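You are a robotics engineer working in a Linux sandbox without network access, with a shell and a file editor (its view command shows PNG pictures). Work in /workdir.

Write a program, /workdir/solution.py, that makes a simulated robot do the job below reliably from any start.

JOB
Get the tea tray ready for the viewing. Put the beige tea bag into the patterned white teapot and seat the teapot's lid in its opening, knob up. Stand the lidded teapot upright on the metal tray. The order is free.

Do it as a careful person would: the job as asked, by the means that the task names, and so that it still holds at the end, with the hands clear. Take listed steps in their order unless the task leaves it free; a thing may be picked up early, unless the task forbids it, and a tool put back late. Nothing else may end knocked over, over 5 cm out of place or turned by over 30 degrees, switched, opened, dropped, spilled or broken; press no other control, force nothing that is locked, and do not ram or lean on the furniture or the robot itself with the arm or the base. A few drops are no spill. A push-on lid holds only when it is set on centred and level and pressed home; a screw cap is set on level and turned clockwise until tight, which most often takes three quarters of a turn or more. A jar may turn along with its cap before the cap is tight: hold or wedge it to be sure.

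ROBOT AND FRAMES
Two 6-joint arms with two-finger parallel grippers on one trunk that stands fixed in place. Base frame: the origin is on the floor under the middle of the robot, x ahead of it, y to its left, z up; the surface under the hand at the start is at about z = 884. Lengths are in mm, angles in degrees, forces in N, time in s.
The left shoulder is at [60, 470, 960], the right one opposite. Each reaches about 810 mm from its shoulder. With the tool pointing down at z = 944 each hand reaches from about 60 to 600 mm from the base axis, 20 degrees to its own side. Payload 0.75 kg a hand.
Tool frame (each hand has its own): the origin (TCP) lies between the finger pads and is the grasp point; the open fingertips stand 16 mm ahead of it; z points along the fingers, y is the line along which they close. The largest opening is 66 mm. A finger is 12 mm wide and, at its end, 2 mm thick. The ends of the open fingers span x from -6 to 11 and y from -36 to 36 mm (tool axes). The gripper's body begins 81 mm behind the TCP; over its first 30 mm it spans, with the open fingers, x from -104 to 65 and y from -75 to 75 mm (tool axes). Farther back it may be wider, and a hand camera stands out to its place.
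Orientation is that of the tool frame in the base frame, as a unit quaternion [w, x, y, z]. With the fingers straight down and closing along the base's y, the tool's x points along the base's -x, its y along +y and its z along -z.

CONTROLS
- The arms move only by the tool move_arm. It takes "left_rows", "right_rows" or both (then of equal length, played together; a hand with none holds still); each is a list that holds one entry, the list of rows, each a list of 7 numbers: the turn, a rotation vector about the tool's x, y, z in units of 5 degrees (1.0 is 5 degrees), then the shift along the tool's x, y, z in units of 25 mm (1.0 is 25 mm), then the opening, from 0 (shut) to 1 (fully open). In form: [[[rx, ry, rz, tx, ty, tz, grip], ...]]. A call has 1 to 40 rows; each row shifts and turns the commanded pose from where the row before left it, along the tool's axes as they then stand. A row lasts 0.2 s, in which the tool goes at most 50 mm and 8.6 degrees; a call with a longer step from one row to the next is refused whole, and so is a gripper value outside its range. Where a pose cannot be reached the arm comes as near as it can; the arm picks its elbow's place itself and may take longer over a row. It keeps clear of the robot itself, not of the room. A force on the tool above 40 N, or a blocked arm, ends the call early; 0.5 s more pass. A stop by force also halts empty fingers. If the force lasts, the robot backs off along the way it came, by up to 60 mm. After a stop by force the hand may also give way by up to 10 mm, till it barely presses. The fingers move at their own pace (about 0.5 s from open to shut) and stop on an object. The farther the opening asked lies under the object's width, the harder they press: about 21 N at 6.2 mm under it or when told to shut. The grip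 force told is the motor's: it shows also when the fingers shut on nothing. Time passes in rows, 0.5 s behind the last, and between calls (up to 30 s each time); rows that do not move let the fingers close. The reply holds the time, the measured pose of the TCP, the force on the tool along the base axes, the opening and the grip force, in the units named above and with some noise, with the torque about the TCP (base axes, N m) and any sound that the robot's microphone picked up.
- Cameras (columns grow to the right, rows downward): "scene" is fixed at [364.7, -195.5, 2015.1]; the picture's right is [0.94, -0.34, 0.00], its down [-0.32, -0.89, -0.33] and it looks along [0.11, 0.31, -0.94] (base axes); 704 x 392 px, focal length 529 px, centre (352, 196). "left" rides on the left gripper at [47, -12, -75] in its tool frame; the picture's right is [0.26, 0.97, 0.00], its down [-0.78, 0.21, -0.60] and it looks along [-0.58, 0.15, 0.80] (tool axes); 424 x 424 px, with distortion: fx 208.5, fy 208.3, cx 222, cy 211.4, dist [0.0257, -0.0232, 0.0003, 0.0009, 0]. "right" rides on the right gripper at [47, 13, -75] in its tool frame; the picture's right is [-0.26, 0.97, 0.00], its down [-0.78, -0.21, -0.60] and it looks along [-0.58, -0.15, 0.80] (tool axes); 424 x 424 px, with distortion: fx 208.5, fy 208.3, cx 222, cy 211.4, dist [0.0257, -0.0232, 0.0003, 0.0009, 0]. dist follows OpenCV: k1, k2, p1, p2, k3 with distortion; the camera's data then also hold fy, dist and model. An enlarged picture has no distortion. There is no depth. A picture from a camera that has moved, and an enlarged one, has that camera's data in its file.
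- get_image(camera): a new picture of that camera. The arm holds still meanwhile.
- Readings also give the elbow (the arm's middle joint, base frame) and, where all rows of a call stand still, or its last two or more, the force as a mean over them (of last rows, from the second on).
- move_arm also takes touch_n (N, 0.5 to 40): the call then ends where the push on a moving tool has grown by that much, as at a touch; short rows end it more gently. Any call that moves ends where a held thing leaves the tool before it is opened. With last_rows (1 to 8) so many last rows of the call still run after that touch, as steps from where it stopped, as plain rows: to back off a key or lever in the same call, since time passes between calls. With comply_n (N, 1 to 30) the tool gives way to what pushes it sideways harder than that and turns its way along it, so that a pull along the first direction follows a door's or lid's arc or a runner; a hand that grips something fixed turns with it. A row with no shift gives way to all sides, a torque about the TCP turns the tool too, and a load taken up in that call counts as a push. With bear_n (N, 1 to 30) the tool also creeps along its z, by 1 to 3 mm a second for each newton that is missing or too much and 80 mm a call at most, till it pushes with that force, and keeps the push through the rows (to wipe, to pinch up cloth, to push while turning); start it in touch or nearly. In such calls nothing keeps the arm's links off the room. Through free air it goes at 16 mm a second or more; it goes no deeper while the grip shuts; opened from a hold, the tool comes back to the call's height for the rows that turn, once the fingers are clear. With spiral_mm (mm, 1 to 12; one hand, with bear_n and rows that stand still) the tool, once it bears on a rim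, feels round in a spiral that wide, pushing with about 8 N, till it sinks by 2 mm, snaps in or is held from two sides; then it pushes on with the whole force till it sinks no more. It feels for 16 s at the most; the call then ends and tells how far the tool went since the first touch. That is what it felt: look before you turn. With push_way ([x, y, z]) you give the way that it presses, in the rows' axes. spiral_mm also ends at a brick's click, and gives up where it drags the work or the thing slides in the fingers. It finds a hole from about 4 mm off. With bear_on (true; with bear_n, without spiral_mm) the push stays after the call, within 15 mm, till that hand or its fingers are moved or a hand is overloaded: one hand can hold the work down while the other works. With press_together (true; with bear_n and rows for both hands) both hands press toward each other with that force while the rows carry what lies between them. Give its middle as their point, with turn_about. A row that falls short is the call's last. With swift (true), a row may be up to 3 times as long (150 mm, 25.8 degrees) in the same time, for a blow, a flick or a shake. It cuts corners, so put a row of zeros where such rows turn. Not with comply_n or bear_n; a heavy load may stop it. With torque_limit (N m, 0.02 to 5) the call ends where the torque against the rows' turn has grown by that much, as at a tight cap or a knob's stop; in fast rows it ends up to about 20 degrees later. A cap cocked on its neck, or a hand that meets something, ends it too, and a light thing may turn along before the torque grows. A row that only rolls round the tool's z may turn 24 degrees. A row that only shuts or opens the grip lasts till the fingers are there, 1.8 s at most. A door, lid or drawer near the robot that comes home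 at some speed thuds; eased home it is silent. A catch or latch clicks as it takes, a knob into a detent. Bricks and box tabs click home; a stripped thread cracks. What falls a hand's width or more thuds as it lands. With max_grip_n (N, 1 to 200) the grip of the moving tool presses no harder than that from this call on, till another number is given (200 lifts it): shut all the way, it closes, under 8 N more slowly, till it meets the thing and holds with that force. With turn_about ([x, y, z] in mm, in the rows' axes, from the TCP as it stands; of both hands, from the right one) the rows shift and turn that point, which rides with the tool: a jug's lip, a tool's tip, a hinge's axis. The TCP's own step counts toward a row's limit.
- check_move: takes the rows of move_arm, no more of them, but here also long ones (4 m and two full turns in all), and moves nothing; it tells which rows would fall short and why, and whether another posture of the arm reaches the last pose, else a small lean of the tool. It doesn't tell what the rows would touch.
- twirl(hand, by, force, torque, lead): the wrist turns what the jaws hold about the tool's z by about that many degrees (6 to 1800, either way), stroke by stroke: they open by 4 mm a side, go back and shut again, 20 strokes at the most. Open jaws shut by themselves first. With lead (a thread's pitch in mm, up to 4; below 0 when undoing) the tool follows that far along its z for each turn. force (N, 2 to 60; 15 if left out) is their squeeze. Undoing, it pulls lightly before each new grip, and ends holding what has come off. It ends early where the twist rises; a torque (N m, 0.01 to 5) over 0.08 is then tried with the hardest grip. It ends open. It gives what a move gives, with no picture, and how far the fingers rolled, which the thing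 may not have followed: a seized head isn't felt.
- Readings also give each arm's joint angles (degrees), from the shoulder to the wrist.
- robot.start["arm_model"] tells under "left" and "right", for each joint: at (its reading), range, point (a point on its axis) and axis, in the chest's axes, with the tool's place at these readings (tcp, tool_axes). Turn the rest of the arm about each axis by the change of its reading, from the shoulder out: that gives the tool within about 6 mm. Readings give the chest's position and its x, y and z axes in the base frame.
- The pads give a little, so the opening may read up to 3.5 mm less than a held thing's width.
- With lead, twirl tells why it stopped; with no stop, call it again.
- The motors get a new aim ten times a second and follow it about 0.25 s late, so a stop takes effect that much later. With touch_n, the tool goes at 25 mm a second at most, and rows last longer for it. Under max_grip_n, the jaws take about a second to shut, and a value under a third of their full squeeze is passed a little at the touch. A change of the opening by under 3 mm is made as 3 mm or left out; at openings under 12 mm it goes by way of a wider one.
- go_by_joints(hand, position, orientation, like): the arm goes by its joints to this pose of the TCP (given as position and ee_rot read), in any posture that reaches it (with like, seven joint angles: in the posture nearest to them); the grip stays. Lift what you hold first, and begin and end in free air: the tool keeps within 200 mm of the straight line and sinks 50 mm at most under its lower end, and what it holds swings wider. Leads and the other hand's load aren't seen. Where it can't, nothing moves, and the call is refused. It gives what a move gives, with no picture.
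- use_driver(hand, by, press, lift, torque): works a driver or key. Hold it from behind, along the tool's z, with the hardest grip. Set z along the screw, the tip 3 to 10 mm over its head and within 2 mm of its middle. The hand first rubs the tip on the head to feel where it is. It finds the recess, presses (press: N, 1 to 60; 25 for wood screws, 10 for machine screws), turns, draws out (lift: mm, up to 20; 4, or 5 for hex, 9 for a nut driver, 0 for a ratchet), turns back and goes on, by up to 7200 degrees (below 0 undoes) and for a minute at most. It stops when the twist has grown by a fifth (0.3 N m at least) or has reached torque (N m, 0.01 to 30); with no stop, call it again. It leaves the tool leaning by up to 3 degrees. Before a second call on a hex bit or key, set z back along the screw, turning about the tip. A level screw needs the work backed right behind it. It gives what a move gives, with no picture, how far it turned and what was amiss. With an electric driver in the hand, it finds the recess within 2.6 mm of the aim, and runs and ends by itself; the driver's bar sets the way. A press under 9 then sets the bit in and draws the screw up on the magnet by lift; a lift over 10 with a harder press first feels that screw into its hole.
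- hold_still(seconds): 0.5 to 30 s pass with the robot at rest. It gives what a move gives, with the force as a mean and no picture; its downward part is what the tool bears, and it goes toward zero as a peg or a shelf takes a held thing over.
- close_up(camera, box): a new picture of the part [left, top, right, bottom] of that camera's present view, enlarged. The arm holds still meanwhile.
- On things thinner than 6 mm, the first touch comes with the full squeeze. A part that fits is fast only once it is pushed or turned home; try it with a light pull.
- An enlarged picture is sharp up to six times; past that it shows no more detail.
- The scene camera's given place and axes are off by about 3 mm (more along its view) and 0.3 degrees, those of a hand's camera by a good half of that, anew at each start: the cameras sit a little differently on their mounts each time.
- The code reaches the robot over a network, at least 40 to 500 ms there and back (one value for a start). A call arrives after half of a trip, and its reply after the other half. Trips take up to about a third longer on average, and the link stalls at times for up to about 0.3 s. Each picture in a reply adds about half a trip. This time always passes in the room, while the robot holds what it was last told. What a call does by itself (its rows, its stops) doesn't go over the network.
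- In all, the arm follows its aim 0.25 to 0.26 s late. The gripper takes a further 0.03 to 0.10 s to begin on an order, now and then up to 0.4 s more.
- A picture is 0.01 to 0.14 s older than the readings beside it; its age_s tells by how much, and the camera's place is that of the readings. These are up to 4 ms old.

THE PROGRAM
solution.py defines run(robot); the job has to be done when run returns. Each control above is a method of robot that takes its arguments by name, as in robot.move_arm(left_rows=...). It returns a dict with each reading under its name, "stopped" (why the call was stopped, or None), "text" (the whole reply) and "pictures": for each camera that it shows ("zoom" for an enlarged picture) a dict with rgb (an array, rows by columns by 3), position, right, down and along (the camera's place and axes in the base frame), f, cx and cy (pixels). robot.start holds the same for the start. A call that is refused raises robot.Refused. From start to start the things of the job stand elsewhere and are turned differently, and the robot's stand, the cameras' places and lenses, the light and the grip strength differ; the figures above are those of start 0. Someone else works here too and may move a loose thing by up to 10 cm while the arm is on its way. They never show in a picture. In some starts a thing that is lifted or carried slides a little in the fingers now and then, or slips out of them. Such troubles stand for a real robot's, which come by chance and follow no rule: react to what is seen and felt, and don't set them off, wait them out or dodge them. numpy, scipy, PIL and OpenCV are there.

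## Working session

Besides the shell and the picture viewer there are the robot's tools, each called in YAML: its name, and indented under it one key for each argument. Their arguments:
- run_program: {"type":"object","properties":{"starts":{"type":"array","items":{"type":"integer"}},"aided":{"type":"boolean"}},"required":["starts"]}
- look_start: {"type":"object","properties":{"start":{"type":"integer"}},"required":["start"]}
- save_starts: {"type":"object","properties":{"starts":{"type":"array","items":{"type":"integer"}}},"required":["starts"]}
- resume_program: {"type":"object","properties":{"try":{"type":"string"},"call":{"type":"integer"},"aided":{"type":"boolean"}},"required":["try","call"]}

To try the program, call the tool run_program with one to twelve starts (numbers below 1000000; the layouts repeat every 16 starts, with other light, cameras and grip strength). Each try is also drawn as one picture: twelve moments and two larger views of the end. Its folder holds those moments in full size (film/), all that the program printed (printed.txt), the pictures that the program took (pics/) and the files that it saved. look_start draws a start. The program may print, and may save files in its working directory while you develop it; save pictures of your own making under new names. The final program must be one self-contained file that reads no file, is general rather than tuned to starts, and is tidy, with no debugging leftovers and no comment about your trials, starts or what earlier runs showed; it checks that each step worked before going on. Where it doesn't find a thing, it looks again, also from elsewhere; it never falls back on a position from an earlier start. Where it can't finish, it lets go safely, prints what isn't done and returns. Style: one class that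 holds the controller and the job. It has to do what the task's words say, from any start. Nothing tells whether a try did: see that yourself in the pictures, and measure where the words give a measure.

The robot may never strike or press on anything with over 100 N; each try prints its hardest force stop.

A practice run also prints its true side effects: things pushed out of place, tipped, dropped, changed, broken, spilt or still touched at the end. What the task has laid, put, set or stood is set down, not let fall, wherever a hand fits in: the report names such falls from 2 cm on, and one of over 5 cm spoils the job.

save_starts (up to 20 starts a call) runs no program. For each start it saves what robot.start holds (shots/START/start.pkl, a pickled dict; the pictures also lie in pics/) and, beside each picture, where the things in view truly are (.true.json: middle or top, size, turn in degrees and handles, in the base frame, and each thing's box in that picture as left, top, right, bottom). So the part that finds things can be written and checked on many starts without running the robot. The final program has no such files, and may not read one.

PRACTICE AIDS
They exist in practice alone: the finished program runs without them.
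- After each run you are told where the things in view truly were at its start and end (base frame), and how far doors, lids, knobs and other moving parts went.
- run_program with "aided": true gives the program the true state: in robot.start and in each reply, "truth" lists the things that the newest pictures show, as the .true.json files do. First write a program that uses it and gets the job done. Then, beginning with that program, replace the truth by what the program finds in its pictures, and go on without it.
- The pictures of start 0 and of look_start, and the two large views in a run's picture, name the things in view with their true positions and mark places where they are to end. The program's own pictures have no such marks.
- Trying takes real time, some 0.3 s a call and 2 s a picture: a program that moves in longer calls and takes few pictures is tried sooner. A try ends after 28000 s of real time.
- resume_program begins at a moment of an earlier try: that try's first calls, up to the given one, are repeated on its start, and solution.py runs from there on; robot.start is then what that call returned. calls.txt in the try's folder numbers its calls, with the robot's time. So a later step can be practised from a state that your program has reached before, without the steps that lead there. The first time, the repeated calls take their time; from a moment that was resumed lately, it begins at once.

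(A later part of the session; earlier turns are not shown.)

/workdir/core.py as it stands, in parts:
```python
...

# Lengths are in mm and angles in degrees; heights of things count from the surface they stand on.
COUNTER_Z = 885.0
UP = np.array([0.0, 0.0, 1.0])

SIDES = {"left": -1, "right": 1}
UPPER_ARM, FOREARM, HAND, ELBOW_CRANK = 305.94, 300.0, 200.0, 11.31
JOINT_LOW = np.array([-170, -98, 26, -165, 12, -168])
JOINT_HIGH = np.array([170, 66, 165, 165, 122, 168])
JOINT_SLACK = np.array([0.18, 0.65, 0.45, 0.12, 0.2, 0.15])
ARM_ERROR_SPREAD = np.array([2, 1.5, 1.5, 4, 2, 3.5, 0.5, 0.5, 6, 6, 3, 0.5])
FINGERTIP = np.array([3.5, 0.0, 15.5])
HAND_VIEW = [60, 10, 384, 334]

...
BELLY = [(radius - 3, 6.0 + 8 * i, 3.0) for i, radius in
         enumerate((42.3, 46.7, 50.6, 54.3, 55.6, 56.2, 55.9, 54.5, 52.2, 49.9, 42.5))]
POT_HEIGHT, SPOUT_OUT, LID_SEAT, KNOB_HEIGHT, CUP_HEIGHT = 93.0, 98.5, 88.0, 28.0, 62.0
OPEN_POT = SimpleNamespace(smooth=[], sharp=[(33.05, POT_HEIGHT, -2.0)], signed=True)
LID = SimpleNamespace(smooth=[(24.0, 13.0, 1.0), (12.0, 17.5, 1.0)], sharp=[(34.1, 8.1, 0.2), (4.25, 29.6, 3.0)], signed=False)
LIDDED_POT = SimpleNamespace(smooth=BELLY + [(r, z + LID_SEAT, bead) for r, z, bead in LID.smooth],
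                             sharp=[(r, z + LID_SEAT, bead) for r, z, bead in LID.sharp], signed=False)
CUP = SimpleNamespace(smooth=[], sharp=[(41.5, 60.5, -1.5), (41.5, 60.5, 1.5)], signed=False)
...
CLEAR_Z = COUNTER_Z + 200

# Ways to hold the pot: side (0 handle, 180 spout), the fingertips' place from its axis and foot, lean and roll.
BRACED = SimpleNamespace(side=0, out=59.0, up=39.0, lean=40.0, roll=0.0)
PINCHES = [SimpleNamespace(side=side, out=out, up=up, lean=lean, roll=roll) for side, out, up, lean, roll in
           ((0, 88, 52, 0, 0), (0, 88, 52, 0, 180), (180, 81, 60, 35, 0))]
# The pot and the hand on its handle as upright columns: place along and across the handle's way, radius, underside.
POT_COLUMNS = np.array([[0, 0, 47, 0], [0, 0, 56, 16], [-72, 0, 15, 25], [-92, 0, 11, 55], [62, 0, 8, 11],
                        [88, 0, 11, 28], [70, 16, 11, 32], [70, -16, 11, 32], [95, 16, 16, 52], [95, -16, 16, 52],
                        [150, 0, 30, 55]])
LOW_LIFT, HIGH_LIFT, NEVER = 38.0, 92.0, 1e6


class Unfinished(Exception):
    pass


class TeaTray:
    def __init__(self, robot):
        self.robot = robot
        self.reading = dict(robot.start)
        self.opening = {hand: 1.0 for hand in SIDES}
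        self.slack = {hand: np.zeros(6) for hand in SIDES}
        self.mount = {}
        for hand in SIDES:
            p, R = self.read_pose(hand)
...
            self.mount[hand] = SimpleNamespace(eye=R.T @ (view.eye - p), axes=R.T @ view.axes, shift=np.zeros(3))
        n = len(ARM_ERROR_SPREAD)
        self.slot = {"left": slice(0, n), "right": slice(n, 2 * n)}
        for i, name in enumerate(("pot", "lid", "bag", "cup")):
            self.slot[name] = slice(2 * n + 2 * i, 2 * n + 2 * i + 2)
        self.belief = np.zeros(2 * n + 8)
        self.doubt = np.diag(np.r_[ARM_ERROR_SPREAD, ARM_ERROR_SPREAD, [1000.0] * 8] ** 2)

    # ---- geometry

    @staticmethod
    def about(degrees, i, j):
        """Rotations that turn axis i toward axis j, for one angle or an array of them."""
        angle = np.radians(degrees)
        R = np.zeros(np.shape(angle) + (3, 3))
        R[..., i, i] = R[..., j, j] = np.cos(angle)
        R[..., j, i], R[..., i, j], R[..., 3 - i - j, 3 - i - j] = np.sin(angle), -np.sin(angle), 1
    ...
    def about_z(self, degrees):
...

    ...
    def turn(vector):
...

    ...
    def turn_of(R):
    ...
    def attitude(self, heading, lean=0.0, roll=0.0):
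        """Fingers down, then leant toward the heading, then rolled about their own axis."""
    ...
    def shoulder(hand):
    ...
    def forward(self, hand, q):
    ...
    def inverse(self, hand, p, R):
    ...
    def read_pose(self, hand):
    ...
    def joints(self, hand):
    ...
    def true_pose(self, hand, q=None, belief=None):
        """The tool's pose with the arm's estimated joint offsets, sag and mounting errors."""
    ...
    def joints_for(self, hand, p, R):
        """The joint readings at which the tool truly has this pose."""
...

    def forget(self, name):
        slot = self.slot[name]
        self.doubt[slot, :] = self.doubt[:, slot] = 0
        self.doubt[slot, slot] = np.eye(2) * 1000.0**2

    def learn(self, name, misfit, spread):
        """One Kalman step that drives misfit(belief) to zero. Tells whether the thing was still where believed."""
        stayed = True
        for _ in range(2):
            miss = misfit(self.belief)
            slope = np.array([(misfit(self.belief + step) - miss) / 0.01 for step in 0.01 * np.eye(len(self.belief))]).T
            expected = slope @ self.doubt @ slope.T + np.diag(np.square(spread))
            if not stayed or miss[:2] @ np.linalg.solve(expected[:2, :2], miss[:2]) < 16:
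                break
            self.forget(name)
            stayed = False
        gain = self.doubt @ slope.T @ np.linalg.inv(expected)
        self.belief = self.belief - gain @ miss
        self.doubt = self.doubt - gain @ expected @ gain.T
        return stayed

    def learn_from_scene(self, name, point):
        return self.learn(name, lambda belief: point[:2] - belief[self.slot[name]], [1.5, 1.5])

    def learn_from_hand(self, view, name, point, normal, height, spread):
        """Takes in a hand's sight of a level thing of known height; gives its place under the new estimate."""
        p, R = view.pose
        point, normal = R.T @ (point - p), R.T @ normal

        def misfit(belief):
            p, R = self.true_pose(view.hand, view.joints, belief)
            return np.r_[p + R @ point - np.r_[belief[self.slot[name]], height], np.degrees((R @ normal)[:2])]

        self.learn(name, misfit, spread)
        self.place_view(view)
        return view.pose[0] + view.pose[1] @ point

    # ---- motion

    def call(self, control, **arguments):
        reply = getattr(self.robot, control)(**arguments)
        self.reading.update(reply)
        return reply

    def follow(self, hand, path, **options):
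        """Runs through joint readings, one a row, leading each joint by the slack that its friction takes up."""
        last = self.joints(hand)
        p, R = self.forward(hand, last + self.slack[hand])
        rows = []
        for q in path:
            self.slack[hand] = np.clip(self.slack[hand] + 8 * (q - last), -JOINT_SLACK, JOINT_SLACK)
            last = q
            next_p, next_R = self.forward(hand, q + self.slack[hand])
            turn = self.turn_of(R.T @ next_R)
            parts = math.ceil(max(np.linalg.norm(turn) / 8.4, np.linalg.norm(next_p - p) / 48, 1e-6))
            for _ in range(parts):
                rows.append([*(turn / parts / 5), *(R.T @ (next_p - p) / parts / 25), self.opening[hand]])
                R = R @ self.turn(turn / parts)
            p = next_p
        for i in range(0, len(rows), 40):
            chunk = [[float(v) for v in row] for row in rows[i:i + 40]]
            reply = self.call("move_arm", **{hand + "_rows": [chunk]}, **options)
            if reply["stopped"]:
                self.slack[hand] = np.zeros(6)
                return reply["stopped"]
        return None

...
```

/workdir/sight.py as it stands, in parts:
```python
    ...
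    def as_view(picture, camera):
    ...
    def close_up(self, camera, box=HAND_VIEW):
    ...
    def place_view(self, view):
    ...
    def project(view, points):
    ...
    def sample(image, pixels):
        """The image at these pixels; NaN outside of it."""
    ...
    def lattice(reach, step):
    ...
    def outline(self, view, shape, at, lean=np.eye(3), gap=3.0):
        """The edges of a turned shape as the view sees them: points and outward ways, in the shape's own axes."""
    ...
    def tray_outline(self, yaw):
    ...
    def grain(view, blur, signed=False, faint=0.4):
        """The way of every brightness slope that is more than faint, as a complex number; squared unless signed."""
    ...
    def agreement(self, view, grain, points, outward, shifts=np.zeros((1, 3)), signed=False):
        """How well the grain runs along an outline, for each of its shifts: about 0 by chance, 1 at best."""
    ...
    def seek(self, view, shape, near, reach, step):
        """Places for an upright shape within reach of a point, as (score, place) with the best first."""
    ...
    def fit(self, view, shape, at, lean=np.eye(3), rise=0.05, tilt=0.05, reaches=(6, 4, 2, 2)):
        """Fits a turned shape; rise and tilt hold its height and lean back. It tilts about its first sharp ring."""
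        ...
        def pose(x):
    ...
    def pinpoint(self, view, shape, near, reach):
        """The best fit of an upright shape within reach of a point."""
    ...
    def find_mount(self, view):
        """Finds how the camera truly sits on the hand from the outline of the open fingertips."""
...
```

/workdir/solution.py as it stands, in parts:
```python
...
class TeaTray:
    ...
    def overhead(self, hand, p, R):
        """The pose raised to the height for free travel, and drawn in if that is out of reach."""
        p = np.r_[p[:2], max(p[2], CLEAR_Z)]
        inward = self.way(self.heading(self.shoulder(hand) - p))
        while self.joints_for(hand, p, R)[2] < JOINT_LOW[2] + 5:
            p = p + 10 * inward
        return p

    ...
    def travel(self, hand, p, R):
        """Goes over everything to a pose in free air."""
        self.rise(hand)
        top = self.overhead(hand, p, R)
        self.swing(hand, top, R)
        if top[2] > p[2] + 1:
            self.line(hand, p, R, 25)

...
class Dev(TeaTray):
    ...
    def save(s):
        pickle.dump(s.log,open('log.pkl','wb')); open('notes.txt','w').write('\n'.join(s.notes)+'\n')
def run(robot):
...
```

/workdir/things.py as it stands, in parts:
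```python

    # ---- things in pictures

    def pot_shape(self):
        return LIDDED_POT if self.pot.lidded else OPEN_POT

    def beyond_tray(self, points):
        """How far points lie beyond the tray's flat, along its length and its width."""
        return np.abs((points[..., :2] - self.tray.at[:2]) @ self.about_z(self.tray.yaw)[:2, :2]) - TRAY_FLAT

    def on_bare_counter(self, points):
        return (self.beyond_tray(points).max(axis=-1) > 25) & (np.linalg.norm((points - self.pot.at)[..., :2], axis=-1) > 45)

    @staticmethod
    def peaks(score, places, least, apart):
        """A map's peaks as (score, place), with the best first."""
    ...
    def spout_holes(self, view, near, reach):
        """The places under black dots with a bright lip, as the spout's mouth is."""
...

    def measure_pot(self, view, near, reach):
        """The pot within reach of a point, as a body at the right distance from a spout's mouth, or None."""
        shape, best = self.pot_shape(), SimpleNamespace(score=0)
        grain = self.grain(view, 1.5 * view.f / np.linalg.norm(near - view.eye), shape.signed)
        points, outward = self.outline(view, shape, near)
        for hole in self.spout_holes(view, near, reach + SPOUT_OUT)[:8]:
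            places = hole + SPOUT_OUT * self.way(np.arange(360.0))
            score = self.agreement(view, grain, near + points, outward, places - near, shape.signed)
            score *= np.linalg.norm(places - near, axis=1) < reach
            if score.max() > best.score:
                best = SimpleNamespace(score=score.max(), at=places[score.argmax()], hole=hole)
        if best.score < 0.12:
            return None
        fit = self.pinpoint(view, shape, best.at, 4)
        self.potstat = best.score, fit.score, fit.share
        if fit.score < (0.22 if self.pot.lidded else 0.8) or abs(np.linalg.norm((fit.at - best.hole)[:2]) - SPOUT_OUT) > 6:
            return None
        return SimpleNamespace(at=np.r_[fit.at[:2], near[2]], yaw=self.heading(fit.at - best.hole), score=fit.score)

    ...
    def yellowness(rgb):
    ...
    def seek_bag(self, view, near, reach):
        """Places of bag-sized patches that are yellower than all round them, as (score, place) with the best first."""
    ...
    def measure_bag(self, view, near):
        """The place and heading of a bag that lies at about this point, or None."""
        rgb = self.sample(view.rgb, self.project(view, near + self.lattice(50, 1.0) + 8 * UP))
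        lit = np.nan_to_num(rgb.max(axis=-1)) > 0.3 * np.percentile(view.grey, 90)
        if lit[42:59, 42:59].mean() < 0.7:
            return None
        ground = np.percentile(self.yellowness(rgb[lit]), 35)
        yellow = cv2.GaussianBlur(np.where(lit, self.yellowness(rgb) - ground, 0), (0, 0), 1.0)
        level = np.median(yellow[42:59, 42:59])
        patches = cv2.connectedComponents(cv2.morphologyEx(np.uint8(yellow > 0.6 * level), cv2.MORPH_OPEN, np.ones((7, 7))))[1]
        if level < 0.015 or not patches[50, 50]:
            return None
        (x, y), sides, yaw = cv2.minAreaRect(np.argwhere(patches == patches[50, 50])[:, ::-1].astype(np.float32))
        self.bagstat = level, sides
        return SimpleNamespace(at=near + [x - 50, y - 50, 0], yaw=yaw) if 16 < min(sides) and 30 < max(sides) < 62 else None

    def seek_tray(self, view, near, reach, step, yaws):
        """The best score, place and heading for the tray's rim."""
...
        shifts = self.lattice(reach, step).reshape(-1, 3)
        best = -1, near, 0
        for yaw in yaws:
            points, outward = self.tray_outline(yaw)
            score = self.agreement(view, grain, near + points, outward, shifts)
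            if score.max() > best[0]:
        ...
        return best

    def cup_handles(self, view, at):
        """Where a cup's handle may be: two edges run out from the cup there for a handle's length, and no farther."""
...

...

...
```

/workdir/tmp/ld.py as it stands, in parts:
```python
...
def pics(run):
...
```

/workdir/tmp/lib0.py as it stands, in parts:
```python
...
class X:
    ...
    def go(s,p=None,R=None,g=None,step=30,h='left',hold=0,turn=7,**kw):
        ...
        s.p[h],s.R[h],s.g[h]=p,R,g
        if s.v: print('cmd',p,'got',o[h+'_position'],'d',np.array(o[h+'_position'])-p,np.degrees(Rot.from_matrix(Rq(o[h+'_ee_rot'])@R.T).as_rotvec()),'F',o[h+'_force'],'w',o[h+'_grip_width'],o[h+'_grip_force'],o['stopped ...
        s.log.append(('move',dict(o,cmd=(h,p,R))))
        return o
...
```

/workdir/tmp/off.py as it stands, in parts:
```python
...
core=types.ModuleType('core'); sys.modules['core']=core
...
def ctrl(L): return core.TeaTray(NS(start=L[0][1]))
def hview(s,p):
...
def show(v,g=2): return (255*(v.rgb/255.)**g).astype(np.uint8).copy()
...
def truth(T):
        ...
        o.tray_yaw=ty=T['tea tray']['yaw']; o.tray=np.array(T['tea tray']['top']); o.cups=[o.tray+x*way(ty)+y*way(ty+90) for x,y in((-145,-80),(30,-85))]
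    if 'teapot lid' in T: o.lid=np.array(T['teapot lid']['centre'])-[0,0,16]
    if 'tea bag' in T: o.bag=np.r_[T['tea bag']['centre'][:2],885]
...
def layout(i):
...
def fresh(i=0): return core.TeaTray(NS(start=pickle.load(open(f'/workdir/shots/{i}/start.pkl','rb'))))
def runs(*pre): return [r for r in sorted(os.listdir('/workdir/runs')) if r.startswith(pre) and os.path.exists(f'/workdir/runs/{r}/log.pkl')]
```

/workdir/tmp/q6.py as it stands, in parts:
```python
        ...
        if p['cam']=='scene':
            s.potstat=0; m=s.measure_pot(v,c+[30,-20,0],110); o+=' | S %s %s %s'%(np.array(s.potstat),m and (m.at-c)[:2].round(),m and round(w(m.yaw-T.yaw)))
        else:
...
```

```bash
cd /workdir/tmp
cat > q10.py <<'E'
from off import *
for r in runs('010','011'):
    L,P=pics(r); s=ctrl(L); o=''; shut=None; first=True
    for p in P:
        if p['cam']=='scene': continue
        v=hview(s,p); T=truth(p['o']['T']); t=p['tag']; wd=p['o'][p['cam']+'_grip_width']; pp,R=v.pose
        if t in('lid held','lid over') or (t=='see pot' and 10<wd<20):
            if t=='lid held': lv=R.T.copy()
            lean=R@lv; at=pp+R@[3.5,0,9]-28*lean[:,2]
            f=max((s.fit(v,LID,at+28*(lean-s.turn(a*R[:,1])@lean)[:,2],s.turn(a*R[:,1])@lean,rise=.2,tilt=.1,reaches=(10,5,2,2)) for a in(-10,0,10)),key=lambda f:f.share)
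            o+=' | %s %.2f %.2f %s %s'%(t[-4:],f.score,f.share,(R.T@(f.at-at)).round(1),np.degrees(R.T@(f.lean-lean)[:,2])[:2].round())
        if t=='see pot lidded' and first:
            first=False; f=s.pinpoint(v,LID,T.pot+88*UP,8); g=s.pinpoint(v,LIDDED_POT,T.pot,8); o+=' | seat %.2f %.2f %s %s'%(f.score,f.share,(f.top-g.top).round(1),np.degrees(f.lean[:2,2]).round(1))
    print(r[9:],o)
for r in runs('010','011'):
    L,P=pics(r); s=ctrl(L); o=''
    for p in P:
        if p['cam']=='scene': continue
        v=hview(s,p); T=truth(p['o']['T']); t=p['tag']; wd=p['o'][p['cam']+'_grip_width']; pp,R=v.pose
        if t in('pot shut','pot up','pot carried') and wd<9:
            R0=s.attitude(180,40); lean=R@R0.T; tip=pp+R@FINGERTIP; at=tip-lean@[59,0,39]; piv=at+lean@[85,0,67]
            g=s.grain(v,1.5); sc=[]
            for a in range(-4,21):
                Q=s.turn(-a*lean[:,1]); l=Q@lean; c=piv+Q@(at-piv); pts,out=s.outline(v,LIDDED_POT,c,l,2.)
                k=s.agreement(v,g,c+pts@l.T,out@l.T,np.array([[0,0,0.]])); sc.append(k[0])
            fs=[]
            for a in (0,5,10,15):
                Q=s.turn(-a*lean[:,1]); fs.append(s.fit(v,LIDDED_POT,piv+Q@(at-piv),Q@lean,rise=.2,tilt=.2,reaches=(8,4,2)))
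            f=max(fs,key=lambda f:f.share)
            o+=' | T%.0f,%.0f scan%d(%.2f) fit%.0f,%.0f(%.2f)'%(p['o']['T']['teapot']['tilt'],T.pot[2]-at[2],np.argmax(sc)-4,max(sc),-np.degrees(f.lean[:,2]@lean[:,0]),f.at[2]-at[2],f.share)
    print(r[9:],o)
E
PARTS="core.py sight.py things.py" python3 q10.py | sed 's/\. / /g; s/\.\]/]/g; s/\b0\././g; s/  */ /g'
```

```text
4 | held .40 .56 [-0 .6 -1.2] [ 2 -0] | pot .30 .45 [ .4 .7 -1.1] [-1 -1] | pot .28 .38 [ .5 .6 -1.2] [-1 -1] | over .39 .51 [-0 .9 .1] [ 1 -2] | seat .51 .73 [ .2 .2 -2.4] [-1.5 -.4]
11 | held .41 .53 [ 1.2 -.2 1.1] [0 0] | pot .41 .48 [ 1.4 -.3 .4] [0 2] | pot .39 .44 [ 1.4 -.2 .7] [0 1] | over .51 .59 [ 1 -.1 1.5] [ 1 -1] | seat .60 .69 [ 0 -.1 -.8] [.6 .8]
13 | held .47 .57 [ 3.3 .9 -.2] [ 0 -3] | pot .39 .50 [ 3.5 .4 -1.5] [-0 -1] | pot .34 .46 [ 3.6 .3 -1.9] [-1 -1] | over .44 .56 [ 3.4 .5 -1.1] [-1 -1] | seat .50 .69 [ .3 -.2 -2.1] [-1.7 .5]
19 | held .51 .56 [.6 .2 1.2] [ 0 -1] | pot .42 .49 [.7 .3 .7] [ 0 -1] | pot .32 .47 [.8 .2 .6] [ 0 -1] | over .41 .46 [.8 .4 .8] [-0 -0] | seat .57 .65 [ .6 -.4 -.8] [-1.7 3.9]
2 
25 | held .44 .54 [ 1.2 .6 -.3] [-0 -1] | pot .42 .57 [ 1.5 .5 -.6] [-1 -1] | pot .35 .50 [ 1.4 .5 -.6] [-1 -1] | over .46 .54 [1.1 .8 .2] [-0 -3] | seat .56 .71 [ .2 .1 -2.2] [-.7 .3]
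7 | held .49 .56 [ 1.6 .2 -.7] [ 1 -1] | pot .37 .54 [ 1.1 .3 -.5] [ 1 -1] | pot .30 .42 [ 1.2 .1 -.7] [ 1 -1] | over .31 .41 [ .9 .2 -0 ] [ 0 -1] | seat .43 .70 [ .7 -.6 -1.4] [-1.3 4.1]
4 | T1,-4 scan7(.20) fit-2,0(.36) | T1,-5 scan0(.23) fit-2,-0(.32) | T1,-3 scan12(.24) fit-4,1(.38) | T1,-1 scan0(.25) fit-2,-1(.32) | T1,0 scan0(.26) fit-2,-1(.39) | T1,2 scan0(.24) fit6,-4(.30)
11 | T0,2 scan8(.28) fit-0,-3(.33) | T5,-2 scan3(.21) fit3,-7(.44) | T5,-5 scan2(.22) fit2,-7(.34) | T8,-13 scan3(.23) fit3,-8(.42) | T8,-10 scan4(.34) fit6,-6(.31) | T9,-10 scan3(.15) fit6,-5(.23)
13 | T0,2 scan2(.24) fit-2,3(.31) | T2,-1 scan-1(.18) fit-2,2(.38) | T2,-0 scan0(.21) fit7,-7(.34) | T2,-0 scan0(.26) fit13,-4(.39) | T2,-1 scan0(.32) fit-0,-1(.43)
19 | T0,0 scan6(.27) fit11,-14(.38) | T0,-1 scan-2(.25) fit-2,1(.30) | T1,-1 scan-1(.24) fit-1,1(.33) | T2,-2 scan-2(.32) fit-2,1(.30) | T1,-2 scan-1(.25) fit-3,2(.36)
2 
25 | T2,0 scan3(.26) fit8,-3(.27) | T2,-0 scan-4(.33) fit4,3(.31) | T3,-0 scan-4(.30) fit4,3(.33) | T3,7 scan-4(.25) fit4,3(.33) | T2,5 scan-1(.25) fit-1,1(.30) | T6,0 scan2(.26) fit1,-6(.32) | T6,1 scan2(.28) fit4,-6(.39)
7 | T0,3 scan4(.33) fit7,-6(.32) | T2,-1 scan0(.22) fit-3,-0(.27) | T4,-6 scan-1(.23) fit0,-5(.39) | T5,-7 scan3(.20) fit1,-5(.39) | T5,-6 scan2(.26) fit1,-5(.40) | T6,-6 scan2(.25) fit0,-9(.40)
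```

```bash
cd /workdir && python3 - <<'E'
s=open('core.py').read()
# constants
a=s.index("# Lengths are in mm"); b=s.index("class TeaTray:")
s=s[:a]+'''# Lengths are in mm and angles in degrees; heights of things count from the surface they stand on.
COUNTER_Z = 885.0
CLEAR_Z = COUNTER_Z + 200
UP = np.array([0.0, 0.0, 1.0])
WORK_MIDDLE = np.array([480.0, 110.0, COUNTER_Z])
NEVER = 1e6

SIDES = {"left": -1, "right": 1}
UPPER_ARM, FOREARM, HAND, ELBOW_CRANK = 305.94, 300.0, 200.0, 11.31
JOINT_LOW = np.array([-170, -98, 26, -165, 12, -168])
JOINT_HIGH = np.array([170, 66, 165, 165, 122, 168])
JOINT_SLACK = np.array([0.18, 0.65, 0.45, 0.12, 0.2, 0.15])
# An arm's errors: six joint offsets, two tilts of the tool, three shifts of the shoulder and the sag.
ARM_ERROR_SPREAD = np.array([2, 1.5, 1.5, 4, 2, 3.5, 0.5, 0.5, 6, 6, 3, 0.5])
FINGERTIP, PAD = np.array([3.5, 0.0, 15.5]), np.array([3.5, 0.0, 9.0])
HAND_BODY = np.array([[x, side * y, z] for side in (-1, 1) for x, y, z in
                      ((65, 0, -75), (65, 35, -75), (30, 75, -81), (-30, 75, -81), (-65, 25, -81), (-104, 25, -81),
                       (65, 35, -115), (35, 35, -160), (35, 35, -200))])
HAND_VIEW = [60, 10, 384, 334]

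# Turned shapes, as rings of (radius, height, bead); smooth rings show only on the skyline.
POT_HEIGHT, POT_FOOT, SPOUT_OUT, LID_SEAT, KNOB_HEIGHT, CUP_HEIGHT = 93.0, 35.0, 98.5, 88.0, 28.0, 62.0
BELLY = [(radius - 3, 6.0 + 8 * i, 3.0) for i, radius in
         enumerate((42.3, 46.7, 50.6, 54.3, 55.6, 56.2, 55.9, 54.5, 52.2, 49.9, 42.5))]
POT_BODY = SimpleNamespace(smooth=BELLY, sharp=[], signed=False)
OPEN_POT = SimpleNamespace(smooth=[], sharp=[(33.05, POT_HEIGHT, -2.0)], signed=True)
LID = SimpleNamespace(smooth=[(24, 13, 1), (12, 17.5, 1)], sharp=[(34.1, 8.1, 0.2), (4.25, 29.6, 3)], signed=False)
LIDDED_POT = SimpleNamespace(smooth=BELLY + [(r, z + LID_SEAT, bead) for r, z, bead in LID.smooth],
                             sharp=[(r, z + LID_SEAT, bead) for r, z, bead in LID.sharp], signed=False)
CUP = SimpleNamespace(smooth=[], sharp=[(41.5, 60.5, -1.5), (41.5, 60.5, 1.5)], signed=False)
TRAY_SIZE, TRAY_FLAT = np.array([174.0, 114.0]), np.array([165.0, 105.0])
TRAY_CORNER, TRAY_FLOOR, TRAY_RIM = 35.0, 4.0, 16.0

# Ways to hold the pot: side (0 handle, 180 spout), the fingertips' place from its axis and foot, lean and roll.
# Only fingers that are braced on the belly can lift it; the pinches slide it round on the counter.
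BRACED = SimpleNamespace(side=0, out=57.0, up=39.0, lean=40.0, roll=0.0)
PINCHES = [SimpleNamespace(side=side, out=out, up=up, lean=lean, roll=roll) for side, out, up, lean, roll in
           ((0, 88, 52, 0, 0), (0, 88, 52, 0, 180), (180, 81, 60, 35, 0))]
LOW_LIFT, HIGH_LIFT = 46.0, 98.0
# The standing pot as upright columns: place along the handle's way, radius, top.
POT_COLUMNS = ((0, 56, 82), (0, 38, 97), (75, 22, 78), (-68, 16, 60), (-92, 13, 98))
# The pot and the hand on its handle as columns: place along and across the handle's way, radius, underside.
HELD_COLUMNS = np.array([[0, 0, 47, 0], [0, 0, 56, 16], [-72, 0, 15, 25], [-92, 0, 11, 55], [62, 0, 8, 11],
                         [88, 0, 11, 28], [70, 16, 11, 32], [70, -16, 11, 32], [95, 16, 16, 52], [95, -16, 16, 52],
                         [150, 0, 30, 55]])


'''+s[b:]
a=s.index("        self.mount = {}"); b=s.index("    # ---- geometry")
s=s[:a]+'''        self.mount = {}
        for hand in SIDES:
            p, R = self.read_pose(hand)
            view = self.as_view(robot.start["pictures"][hand], hand)
            self.mount[hand] = SimpleNamespace(eye=R.T @ (view.eye - p), axes=R.T @ view.axes, shift=np.zeros(3))
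        n = len(ARM_ERROR_SPREAD)
        self.slot = {"left": slice(0, n), "right": slice(n, 2 * n), "pot": slice(-4, -2), "lid": slice(-2, None)}
        self.belief = np.zeros(2 * n + 4)
        self.doubt = np.diag(np.r_[ARM_ERROR_SPREAD, ARM_ERROR_SPREAD, [1000.0] * 4] ** 2)
        self.calibrated = set()
        self.tray = self.pot = self.lid = self.bag = self.load = None
        self.cups, self.ground, self.mistaken = [], [], []
        self.bag_let_in = self.bag_in = self.lid_seated = False

    @staticmethod
    def require(condition, trouble):
        if not condition:
            raise RuntimeError(trouble)

'''+s[b:]
a=s.index("    def forget(self"); b=s.index("    # ---- motion")
s=s[:a]+'''    def forget(self, name):
        slot = self.slot[name]
        self.doubt[slot, :] = self.doubt[:, slot] = 0
        self.doubt[slot, slot] = np.eye(2) * 1000.0**2

    def learn(self, name, misfit, spread):
        """One Kalman step that drives misfit(belief) to zero; a thing that is far off is taken to have been moved."""
        miss = misfit(self.belief)
        slope = np.array([misfit(self.belief + step) - miss for step in 0.01 * np.eye(len(self.belief))]).T / 0.01
        noise = np.diag(np.square(spread))
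        if miss[:2] @ np.linalg.solve((slope @ self.doubt @ slope.T + noise)[:2, :2], miss[:2]) > 16:
            self.forget(name)
        expected = slope @ self.doubt @ slope.T + noise
        gain = self.doubt @ slope.T @ np.linalg.inv(expected)
        self.belief = self.belief - gain @ miss
        self.doubt = self.doubt - gain @ expected @ gain.T

    def learn_from_scene(self, name, point, spread):
        self.forget(name)
        self.learn(name, lambda belief: point[:2] - belief[self.slot[name]], [spread, spread])

    def learn_from_hand(self, view, name, fit, floor, spread):
        """Takes in a hand's sight of a thing that stands level on this floor; gives its place as now estimated."""
        p, R = view.pose
        top, normal, height = R.T @ (fit.top - p), R.T @ fit.lean[:, 2], np.linalg.norm(fit.top - fit.at)
        far = max(np.linalg.norm(top - self.mount[view.camera].eye) / 180, 1) ** 2

        def misfit(belief):
            p, R = self.true_pose(view.camera, view.joints, belief)
            return np.r_[p + R @ top - np.r_[belief[self.slot[name]], floor + height], np.degrees((R @ normal)[:2])]

        self.learn(name, misfit, far * np.array(spread))
        self.place_view(view)
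        return view.pose[0] + view.pose[1] @ top - height * UP

'''+s[b:]
a=s.index("    def follow(self"); 
s=s[:a]+'''    def play(self, hand, rows):
        rows = [[*(float(v) for v in row), self.opening[hand]] for row in rows]
        for i in range(0, len(rows), 40):
            stopped = self.call("move_arm", **{hand + "_rows": [rows[i:i + 40]]})["stopped"]
            if stopped:
                self.slack[hand] = np.zeros(6)
                return stopped
        return None

    def rows_for(self, hand, path):
        """Rows that run through joint readings, leading each joint by the slack that its friction takes up."""
        last = self.joints(hand)
        p, R = self.forward(hand, last + self.slack[hand])
        rows = []
        for q in path:
            self.slack[hand] = np.clip(self.slack[hand] + 8 * (q - last), -JOINT_SLACK, JOINT_SLACK)
            last = q
            next_p, next_R = self.forward(hand, q + self.slack[hand])
            turn = self.turn_of(R.T @ next_R)
            parts = math.ceil(max(np.linalg.norm(turn) / 8.4, np.linalg.norm(next_p - p) / 48, 1e-6))
            for _ in range(parts):
                rows.append(np.r_[turn / 5, R.T @ (next_p - p) / 25] / parts)
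                R = R @ self.turn(turn / parts)
            p = next_p
        return rows

    def follow(self, hand, path):
        """Follows a path; friction in a stretched arm can trip the force stop, so there it goes on after one."""
        for _ in range(5):
            stopped = self.play(hand, self.rows_for(hand, path))
            if not stopped or "force" not in stopped or self.joints(hand)[2] > 60:
                break
            path = path[np.abs(np.array(path) - self.joints(hand)).max(axis=1).argmin():]
        self.require(not stopped, f"the {hand} arm was stopped: {stopped}")

    @staticmethod
    def pace(rows):
        """Fractions of a way, eased at both ends."""
        s = np.linspace(0, 1, math.ceil(1.3 * rows + 1e-6) + 1)[1:]
        return s - 0.3 * np.sin(2 * np.pi * s) / (2 * np.pi)

    def swing(self, hand, p, R):
        """Goes to a pose by the joints, without dipping on the way; for free air only."""
        start, end = self.joints(hand), self.joints_for(hand, p, R)
        floor = min(self.forward(hand, q)[0][2] for q in (start, end)) - 10
        path = []
        for s in self.pace(max(np.max(np.abs(end - start) / [5, 5, 6, 7, 7, 7.5]), 1)):
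            q = start + s * (end - start)
            while self.forward(hand, q)[0][2] < floor:
                q[1] -= 0.5
            path.append(q)
        self.follow(hand, path)

    def line(self, hand, p, R=None, step=20.0):
        """Goes to a pose on a straight line, by step mm a row."""
        from_p, from_R = self.true_pose(hand)
        turn = np.zeros(3) if R is None else self.turn_of(R @ from_R.T)
        rows = max(np.linalg.norm(p - from_p) / step, np.linalg.norm(turn) / min(6.0, step / 2))
        self.follow(hand, [self.joints_for(hand, from_p + s * (p - from_p), self.turn(s * turn) @ from_R)
                           for s in self.pace(rows)])

    def settle(self, hand, p, R, within, step):
        """Goes to a pose and takes out what friction and sag leave over."""
        for _ in range(6):
            self.line(hand, p, R, step)
            if np.linalg.norm(self.true_pose(hand)[0] - p) < within:
                return

    def touch_down(self, hand, depth):
        """Sinks in small steps until the tool lags behind them; tells whether something bore it within that depth."""
        p, R = self.true_pose(hand)
        step, lags = np.r_[0, 0, 0, -2.0 / 25 * R[2]], [0.0]
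        while p[2] - self.true_pose(hand)[0][2] < depth:
            if self.play(hand, [step]):
                return True
            lags.append(2.0 * len(lags) - (p[2] - self.true_pose(hand)[0][2]))
            if lags[-1] - min(lags[-7:]) > 8.5:
                self.play(hand, [-2 * step])
                return True
        return False

    def grip(self, hand, width):
        self.opening[hand] = width / 66.0
        self.play(hand, np.zeros((3, 6)))
        return self.reading[hand + "_grip_width"]
'''
open('core.py','w').write(s)

s=open('things.py').read()
a=s.index("    def pot_shape"); b=s.index("    def beyond_tray")
s=s[:a]+s[b:]
s=s.replace('''        return (self.beyond_tray(points).max(axis=-1) > 25) & (np.linalg.norm((points - self.pot.at)[..., :2], axis=-1) > 45)
''','''        off_pot = np.linalg.norm((points - self.pot.at)[..., :2], axis=-1) > 45
        return off_pot & (self.beyond_tray(points).max(axis=-1) > 25)

    def floor_under(self, point):
        return COUNTER_Z + TRAY_FLOOR * (self.beyond_tray(point).max() < 0)

    def is_white(self, view, point):
        grey = self.sample(view.grey, self.project(view, point + self.lattice(18, 3.0)))
        return np.percentile(np.nan_to_num(grey), 20) > 0.55 * np.percentile(view.grey, 80)
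''')
a=s.index("    def measure_pot"); b=s.index("    @staticmethod\n    def yellowness")
s=s[:a]+'''    def seek_pot(self, view, near, reach):
        found = self.seek(view, OPEN_POT, near, reach, 4.0)[:2]
        return self.seek(view, LIDDED_POT, near, reach, 3.0)[:3] + found if self.bag_in else found

    def measure_pot(self, view, near):
        """The open or lidded pot near a point, as a body at the right distance from a spout's mouth, or None."""
        holes = self.spout_holes(view, near, 110 + SPOUT_OUT)[:8]
        places = np.reshape(holes, (-1, 1, 3)) + SPOUT_OUT * self.way(np.arange(360.0))
        for shape, least in ((OPEN_POT, 0.8), (LIDDED_POT, 0.22)) if holes else ():
            grain = self.grain(view, 1.5 * view.f / np.linalg.norm(near - view.eye), shape.signed)
            points, outward = self.outline(view, shape, near)
            score = self.agreement(view, grain, near + points, outward, places.reshape(-1, 3) - near, shape.signed)
            hole, at = holes[score.argmax() // 360], places.reshape(-1, 3)[score.argmax()]
            fit = self.pinpoint(view, shape, np.r_[at[:2], self.floor_under(at)], 4)
            lidded = self.is_white(view, fit.top)
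            if (fit.score > least and lidded == (shape is LIDDED_POT)
                    and abs(np.linalg.norm((fit.at - hole)[:2]) - SPOUT_OUT) < 7):
                return SimpleNamespace(at=np.r_[fit.at[:2], self.floor_under(at)], yaw=self.heading(fit.at - hole),
                                       lidded=lidded)
        return None

    def seek_lid(self, view, near, reach):
        return [(score, at) for score, at in self.seek(view, LID, near, reach, 3.0) if self.on_bare_counter(at)]

    def measure_lid(self, view, near):
        fit = self.pinpoint(view, LID, np.r_[near[:2], COUNTER_Z], 20)
        if fit.score > 0.38 and self.is_white(view, fit.top) and self.on_bare_counter(fit.at):
            return SimpleNamespace(at=np.r_[fit.at[:2], COUNTER_Z])
        return None

'''+s[b:]
s=s.replace('''        self.bagstat = level, sides
        return SimpleNamespace(at=near + [x - 50, y - 50, 0], yaw=yaw) if 16 < min(sides) and 30 < max(sides) < 62 else None
''','''        if min(sides) > 16 and 28 < max(sides) < 62:
            return SimpleNamespace(at=near + [x - 50, y - 50, 0], yaw=yaw)
        return None

    def yellow_at(self, view, point, radius):
        """The yellowness of the pixels within that radius of a point."""
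        rows, columns = np.indices(view.grey.shape)
        x, y = self.project(view, point)
        inside = np.hypot(columns - x, rows - y) < radius * view.f / np.linalg.norm(point - view.eye)
        return cv2.GaussianBlur(self.yellowness(view.rgb), (0, 0), 1.0)[inside]
''').replace("if level < 0.015 or not patches[50, 50]:","if not (0.015 < level < 0.16 and patches[50, 50]):")
a=s.index("    def seek_tray"); b=s.index("    def cup_handles")
s=s[:a]+'''    def match_tray(self, view, near, reach, step, yaws):
        """The best score, place and heading for the tray's rim."""
        grain = self.grain(view, max(0.5 * step, 4) * view.f / np.linalg.norm(near - view.eye), faint=8.0)
        shifts = self.lattice(reach, step).reshape(-1, 3)
        best = -1, near, 0
        for yaw in yaws:
            points, outward = self.tray_outline(yaw)
            score = self.agreement(view, grain, near + points, outward, shifts)
            if score.max() > best[0]:
                best = score.max(), near + shifts[score.argmax()], yaw
        return best

    def seek_tray(self, view, near, reach):
        return [self.match_tray(view, near, min(reach, 420), 10.0, range(0, 180, 5))[:2]]

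    def measure_tray(self, view, near):
        """The tray at about this point, with the cups on it as columns of (place, radius, top), or None."""
        _, at, yaw = self.match_tray(view, near, 30, 6.0, range(0, 180, 3))
        score, at, yaw = self.match_tray(view, at, 9, 1.0, yaw + np.arange(-3, 3.1, 0.5))
        if score < 0.24:
            return None
        cups, columns, top = [], [], COUNTER_Z + TRAY_FLOOR + CUP_HEIGHT
        for score, cup in self.seek(view, CUP, at + TRAY_FLOOR * UP, 210, 2.0):
            if score > 0.5 and all(np.linalg.norm(cup - other) > 75 for other in cups):
                cups.append(cup)
                columns += [(cup, 44, top)] + [(handle, 11, top - 6) for handle in self.cup_handles(view, cup)]
        return SimpleNamespace(at=at, yaw=yaw, columns=columns)

'''+s[b:]
open('things.py','w').write(s)
E
cat > job.py <<'E'

    # ---- choosing poses

    def obstacles(self, *names):
        """The cups and the named things as upright columns of (place, radius, top)."""
        columns = list(self.tray.columns)
        if "pot" in names:
            columns += [(self.pot.at + along * self.way(self.pot.yaw), radius, self.pot.at[2] + top)
                        for along, radius, top in POT_COLUMNS + ((0, 25, 121),) * self.pot.lidded]
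        if "lid" in names and self.lid and not self.pot.lidded:
            columns.append((self.lid.at, 35, self.lid.at[2] + 32))
        return columns

    @staticmethod
    def squeeze(room):
        """The cost of having only so much room."""
        return np.where(room > 7, 0.2 * np.maximum(30 - room, 0) ** 2, NEVER)

    def strain(self, hand, p, R):
        """The cost of poses near the joints' limits; a nearly straight elbow turns friction into false force."""
        error = self.belief[self.slot[hand]]
        q = self.inverse(hand, p - error[8:11], R) - error[:6]
        leeway = self.leeway(q)
        cost = 3 * np.maximum(12 - leeway, 0) + 0.15 * np.maximum(58 - q[..., 2], 0) ** 2
        return np.where((leeway > 3) & (q[..., 2] > 36), cost, NEVER)

    def crowding(self, p, R, width, columns):
        """The cost of the hand coming near the columns, or its body near the counter."""
        fingers = [[3 + x * (5 + 0.33 * back), y * (width / 2 + 3 + 0.42 * back), 16 - back]
                   for back in (0, 22, 44, 66, 88) for x in (-1, 1) for y in (-1, 1)]
        points = p[..., None, :] + np.vstack([HAND_BODY, fingers]) @ R.swapaxes(-1, -2)
        room = points[..., :len(HAND_BODY), 2].min(axis=-1) - COUNTER_Z
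        for at, radius, top in columns:
            gap = np.maximum(np.linalg.norm((points - at)[..., :2], axis=-1) - radius, points[..., 2] - top)
            room = np.minimum(room, gap.min(axis=-1))
        return 0.5 * np.maximum(25 - room, 0) ** 2

    def stances(self, hand, tips, backs, columns, width=40, most=45, roll=0):
        """Attitudes by heading and lean, and the cost of each for fingertips that stand so far back from the tips."""
        aside, lean = np.arange(-90, 91, 7.5)[:, None], np.arange(0, most + 1, 3)
        R = self.attitude(self.heading(tips[0] - self.shoulder(hand)) + aside, lean, roll)
        cost = lean + 0.4 * np.abs(aside)
        for p in (tip - R @ FINGERTIP - back * R[..., 2] for tip in tips for back in backs):
            cost = cost + 4 * self.strain(hand, p, R) + self.crowding(p, R, width, columns)
        return cost, R

    def cheapest(self, cost, choices, what):
        self.require(cost.min() < NEVER, f"{what} is out of reach")
        return choices[np.unravel_index(cost.argmin(), cost.shape)]

    # ---- getting about

    def overhead(self, hand, p, R):
        """The pose raised to the height for free travel, and drawn in if that is out of reach."""
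        p = np.r_[p[:2], max(p[2], CLEAR_Z)]
        inward = self.way(self.heading(self.shoulder(hand) - p))
        for _ in range(20):
            if self.joints_for(hand, p, R)[2] > 45:
                break
            p = p + 10 * inward
        return p

    def rise(self, hand):
        p, R = self.true_pose(hand)
        if p[2] < CLEAR_Z - 25:
            self.line(hand, self.overhead(hand, p, R), R, 30)

    def travel(self, hand, p, R):
        """Goes over everything to a pose in free air."""
        self.rise(hand)
        top = self.overhead(hand, p, R)
        self.swing(hand, top, R)
        if np.linalg.norm(top - p) > 1:
            self.line(hand, p, R, 25)

    def back_off(self, hand, distance, step=15.0):
        p, R = self.true_pose(hand)
        self.line(hand, p - distance * R[:, 2], R, step)

    def park(self, *hands):
        for hand in hands:
            heading = 60 if hand == "left" else 0
            place = self.shoulder(hand) + 240 * self.way(heading) + 210 * UP
            if np.linalg.norm(self.true_pose(hand)[0] - place) > 60:
                self.travel(hand, place, self.attitude(heading))

    def look_at(self, hand, point, back, roll=0, aside=0.0):
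        """Points the fingers at a point from so far back, or from farther if need be; aside is along the tool's x."""
        for back in back + np.arange(0, 300, 40):
            cost, R = self.stances(hand, [point], [back], self.obstacles("pot", "lid"), 66, 57, roll)
            p = point - R @ np.array([aside, 0, back])
            cost += 4 * self.strain(hand, p, R)
            if cost.min() < 150:
                break
        self.travel(hand, self.cheapest(cost, p, "a place to look from"), self.cheapest(cost, R, "a place to look from"))

    # ---- finding things

    def lookouts(self):
        """Ever more thorough looks: each is a camera, with the middle and the reach of what it is to search."""
        yield "scene", WORK_MIDDLE, 540
        for x, y in ((-110, 270), (-110, -270), (-110, 0), (170, 200), (170, -200)):
            yield "scene", WORK_MIDDLE + [x, y, 0], 250
        for hand, heading in (("left", 0), ("left", -30), ("left", -60), ("right", 60), ("right", 30)):
            self.park(*(other for other in SIDES if other != hand))
            below = np.r_[(self.shoulder(hand) + 320 * self.way(heading))[:2], COUNTER_Z]
            self.travel(hand, below + 245 * UP, self.attitude(heading))
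            yield hand, below, 260

    def find(self, last, seek, measure, size):
        """Looks for a thing where it last was, then everywhere; each likely place gets an enlarged picture."""
        found = last and measure(self.view("scene", last.at, size), last.at)
        for camera, middle, reach in () if found else self.lookouts():
            places = [at for _, at in seek(self.view(camera, middle, reach), middle, reach)
                      if all(np.linalg.norm(at - wrong) > 30 for wrong in self.mistaken)]
            for at in places[:4]:
                found = measure(self.view(camera, at, size), at)
                if found:
                    found.by_hand = camera in SIDES
                    self.park(*SIDES)
                    return found
        if not found:
            self.mistaken = []
        return found

    def survey(self):
        self.park(*SIDES)
        tray = self.find(self.tray, self.seek_tray, self.measure_tray, 250)
        self.require(tray, "the tray is not to be seen")
        self.tray = tray
        pot = self.find(self.pot, self.seek_pot, self.measure_pot, 200)
        self.require(pot, "the teapot is not to be seen")
        self.pot = pot
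        self.learn_from_scene("pot", pot.at, 30 if getattr(pot, "by_hand", False) else 2.5 if pot.lidded else 1.2)
        self.lid_seated = self.lid_seated and pot.lidded
        self.ground += [pot.at, tray.at]

    def see_pot(self, hand, reach=120):
        """Looks for the pot from where the hand is, and takes in what that tells of pot and arm; None if not seen."""
        view = self.close_up(hand)
        if self.opening[hand] == 1 and not self.mount[hand].shift.any():
            self.find_mount(view)
        fit = self.pinpoint(view, LIDDED_POT if self.pot.lidded else OPEN_POT, self.pot.at, reach)
        if fit.share < 0.48 or fit.score < (0.3 if self.pot.lidded else 0.55) or fit.lean[2, 2] < 0.97:
            return None
        spread = [1.5, 1.5, 2, 3, 3] if self.pot.lidded else np.array([0.7, 0.7, 0.9, 0.7, 0.7]) / fit.share
        self.pot.at = self.learn_from_hand(view, "pot", fit, self.floor_under(self.pot.at), spread)
        return view

    def calibrate(self, hand):
        """Learns how the arm and its camera truly stand from looks at the pot, which has to stay put meanwhile."""
        before, at, seen = (self.belief, self.doubt.copy()), self.pot.at, 0
        try:
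            for back, roll in ((110, 0), (75, 45), (65, -30), (100, -15), (90, 20)):
                if seen < 3:
                    self.look_at(hand, self.pot.at + POT_HEIGHT * UP, back, roll)
                    seen += bool(self.see_pot(hand, 70))
            self.survey()
            self.require(np.linalg.norm(self.pot.at - at) < 8, "the teapot was moved")
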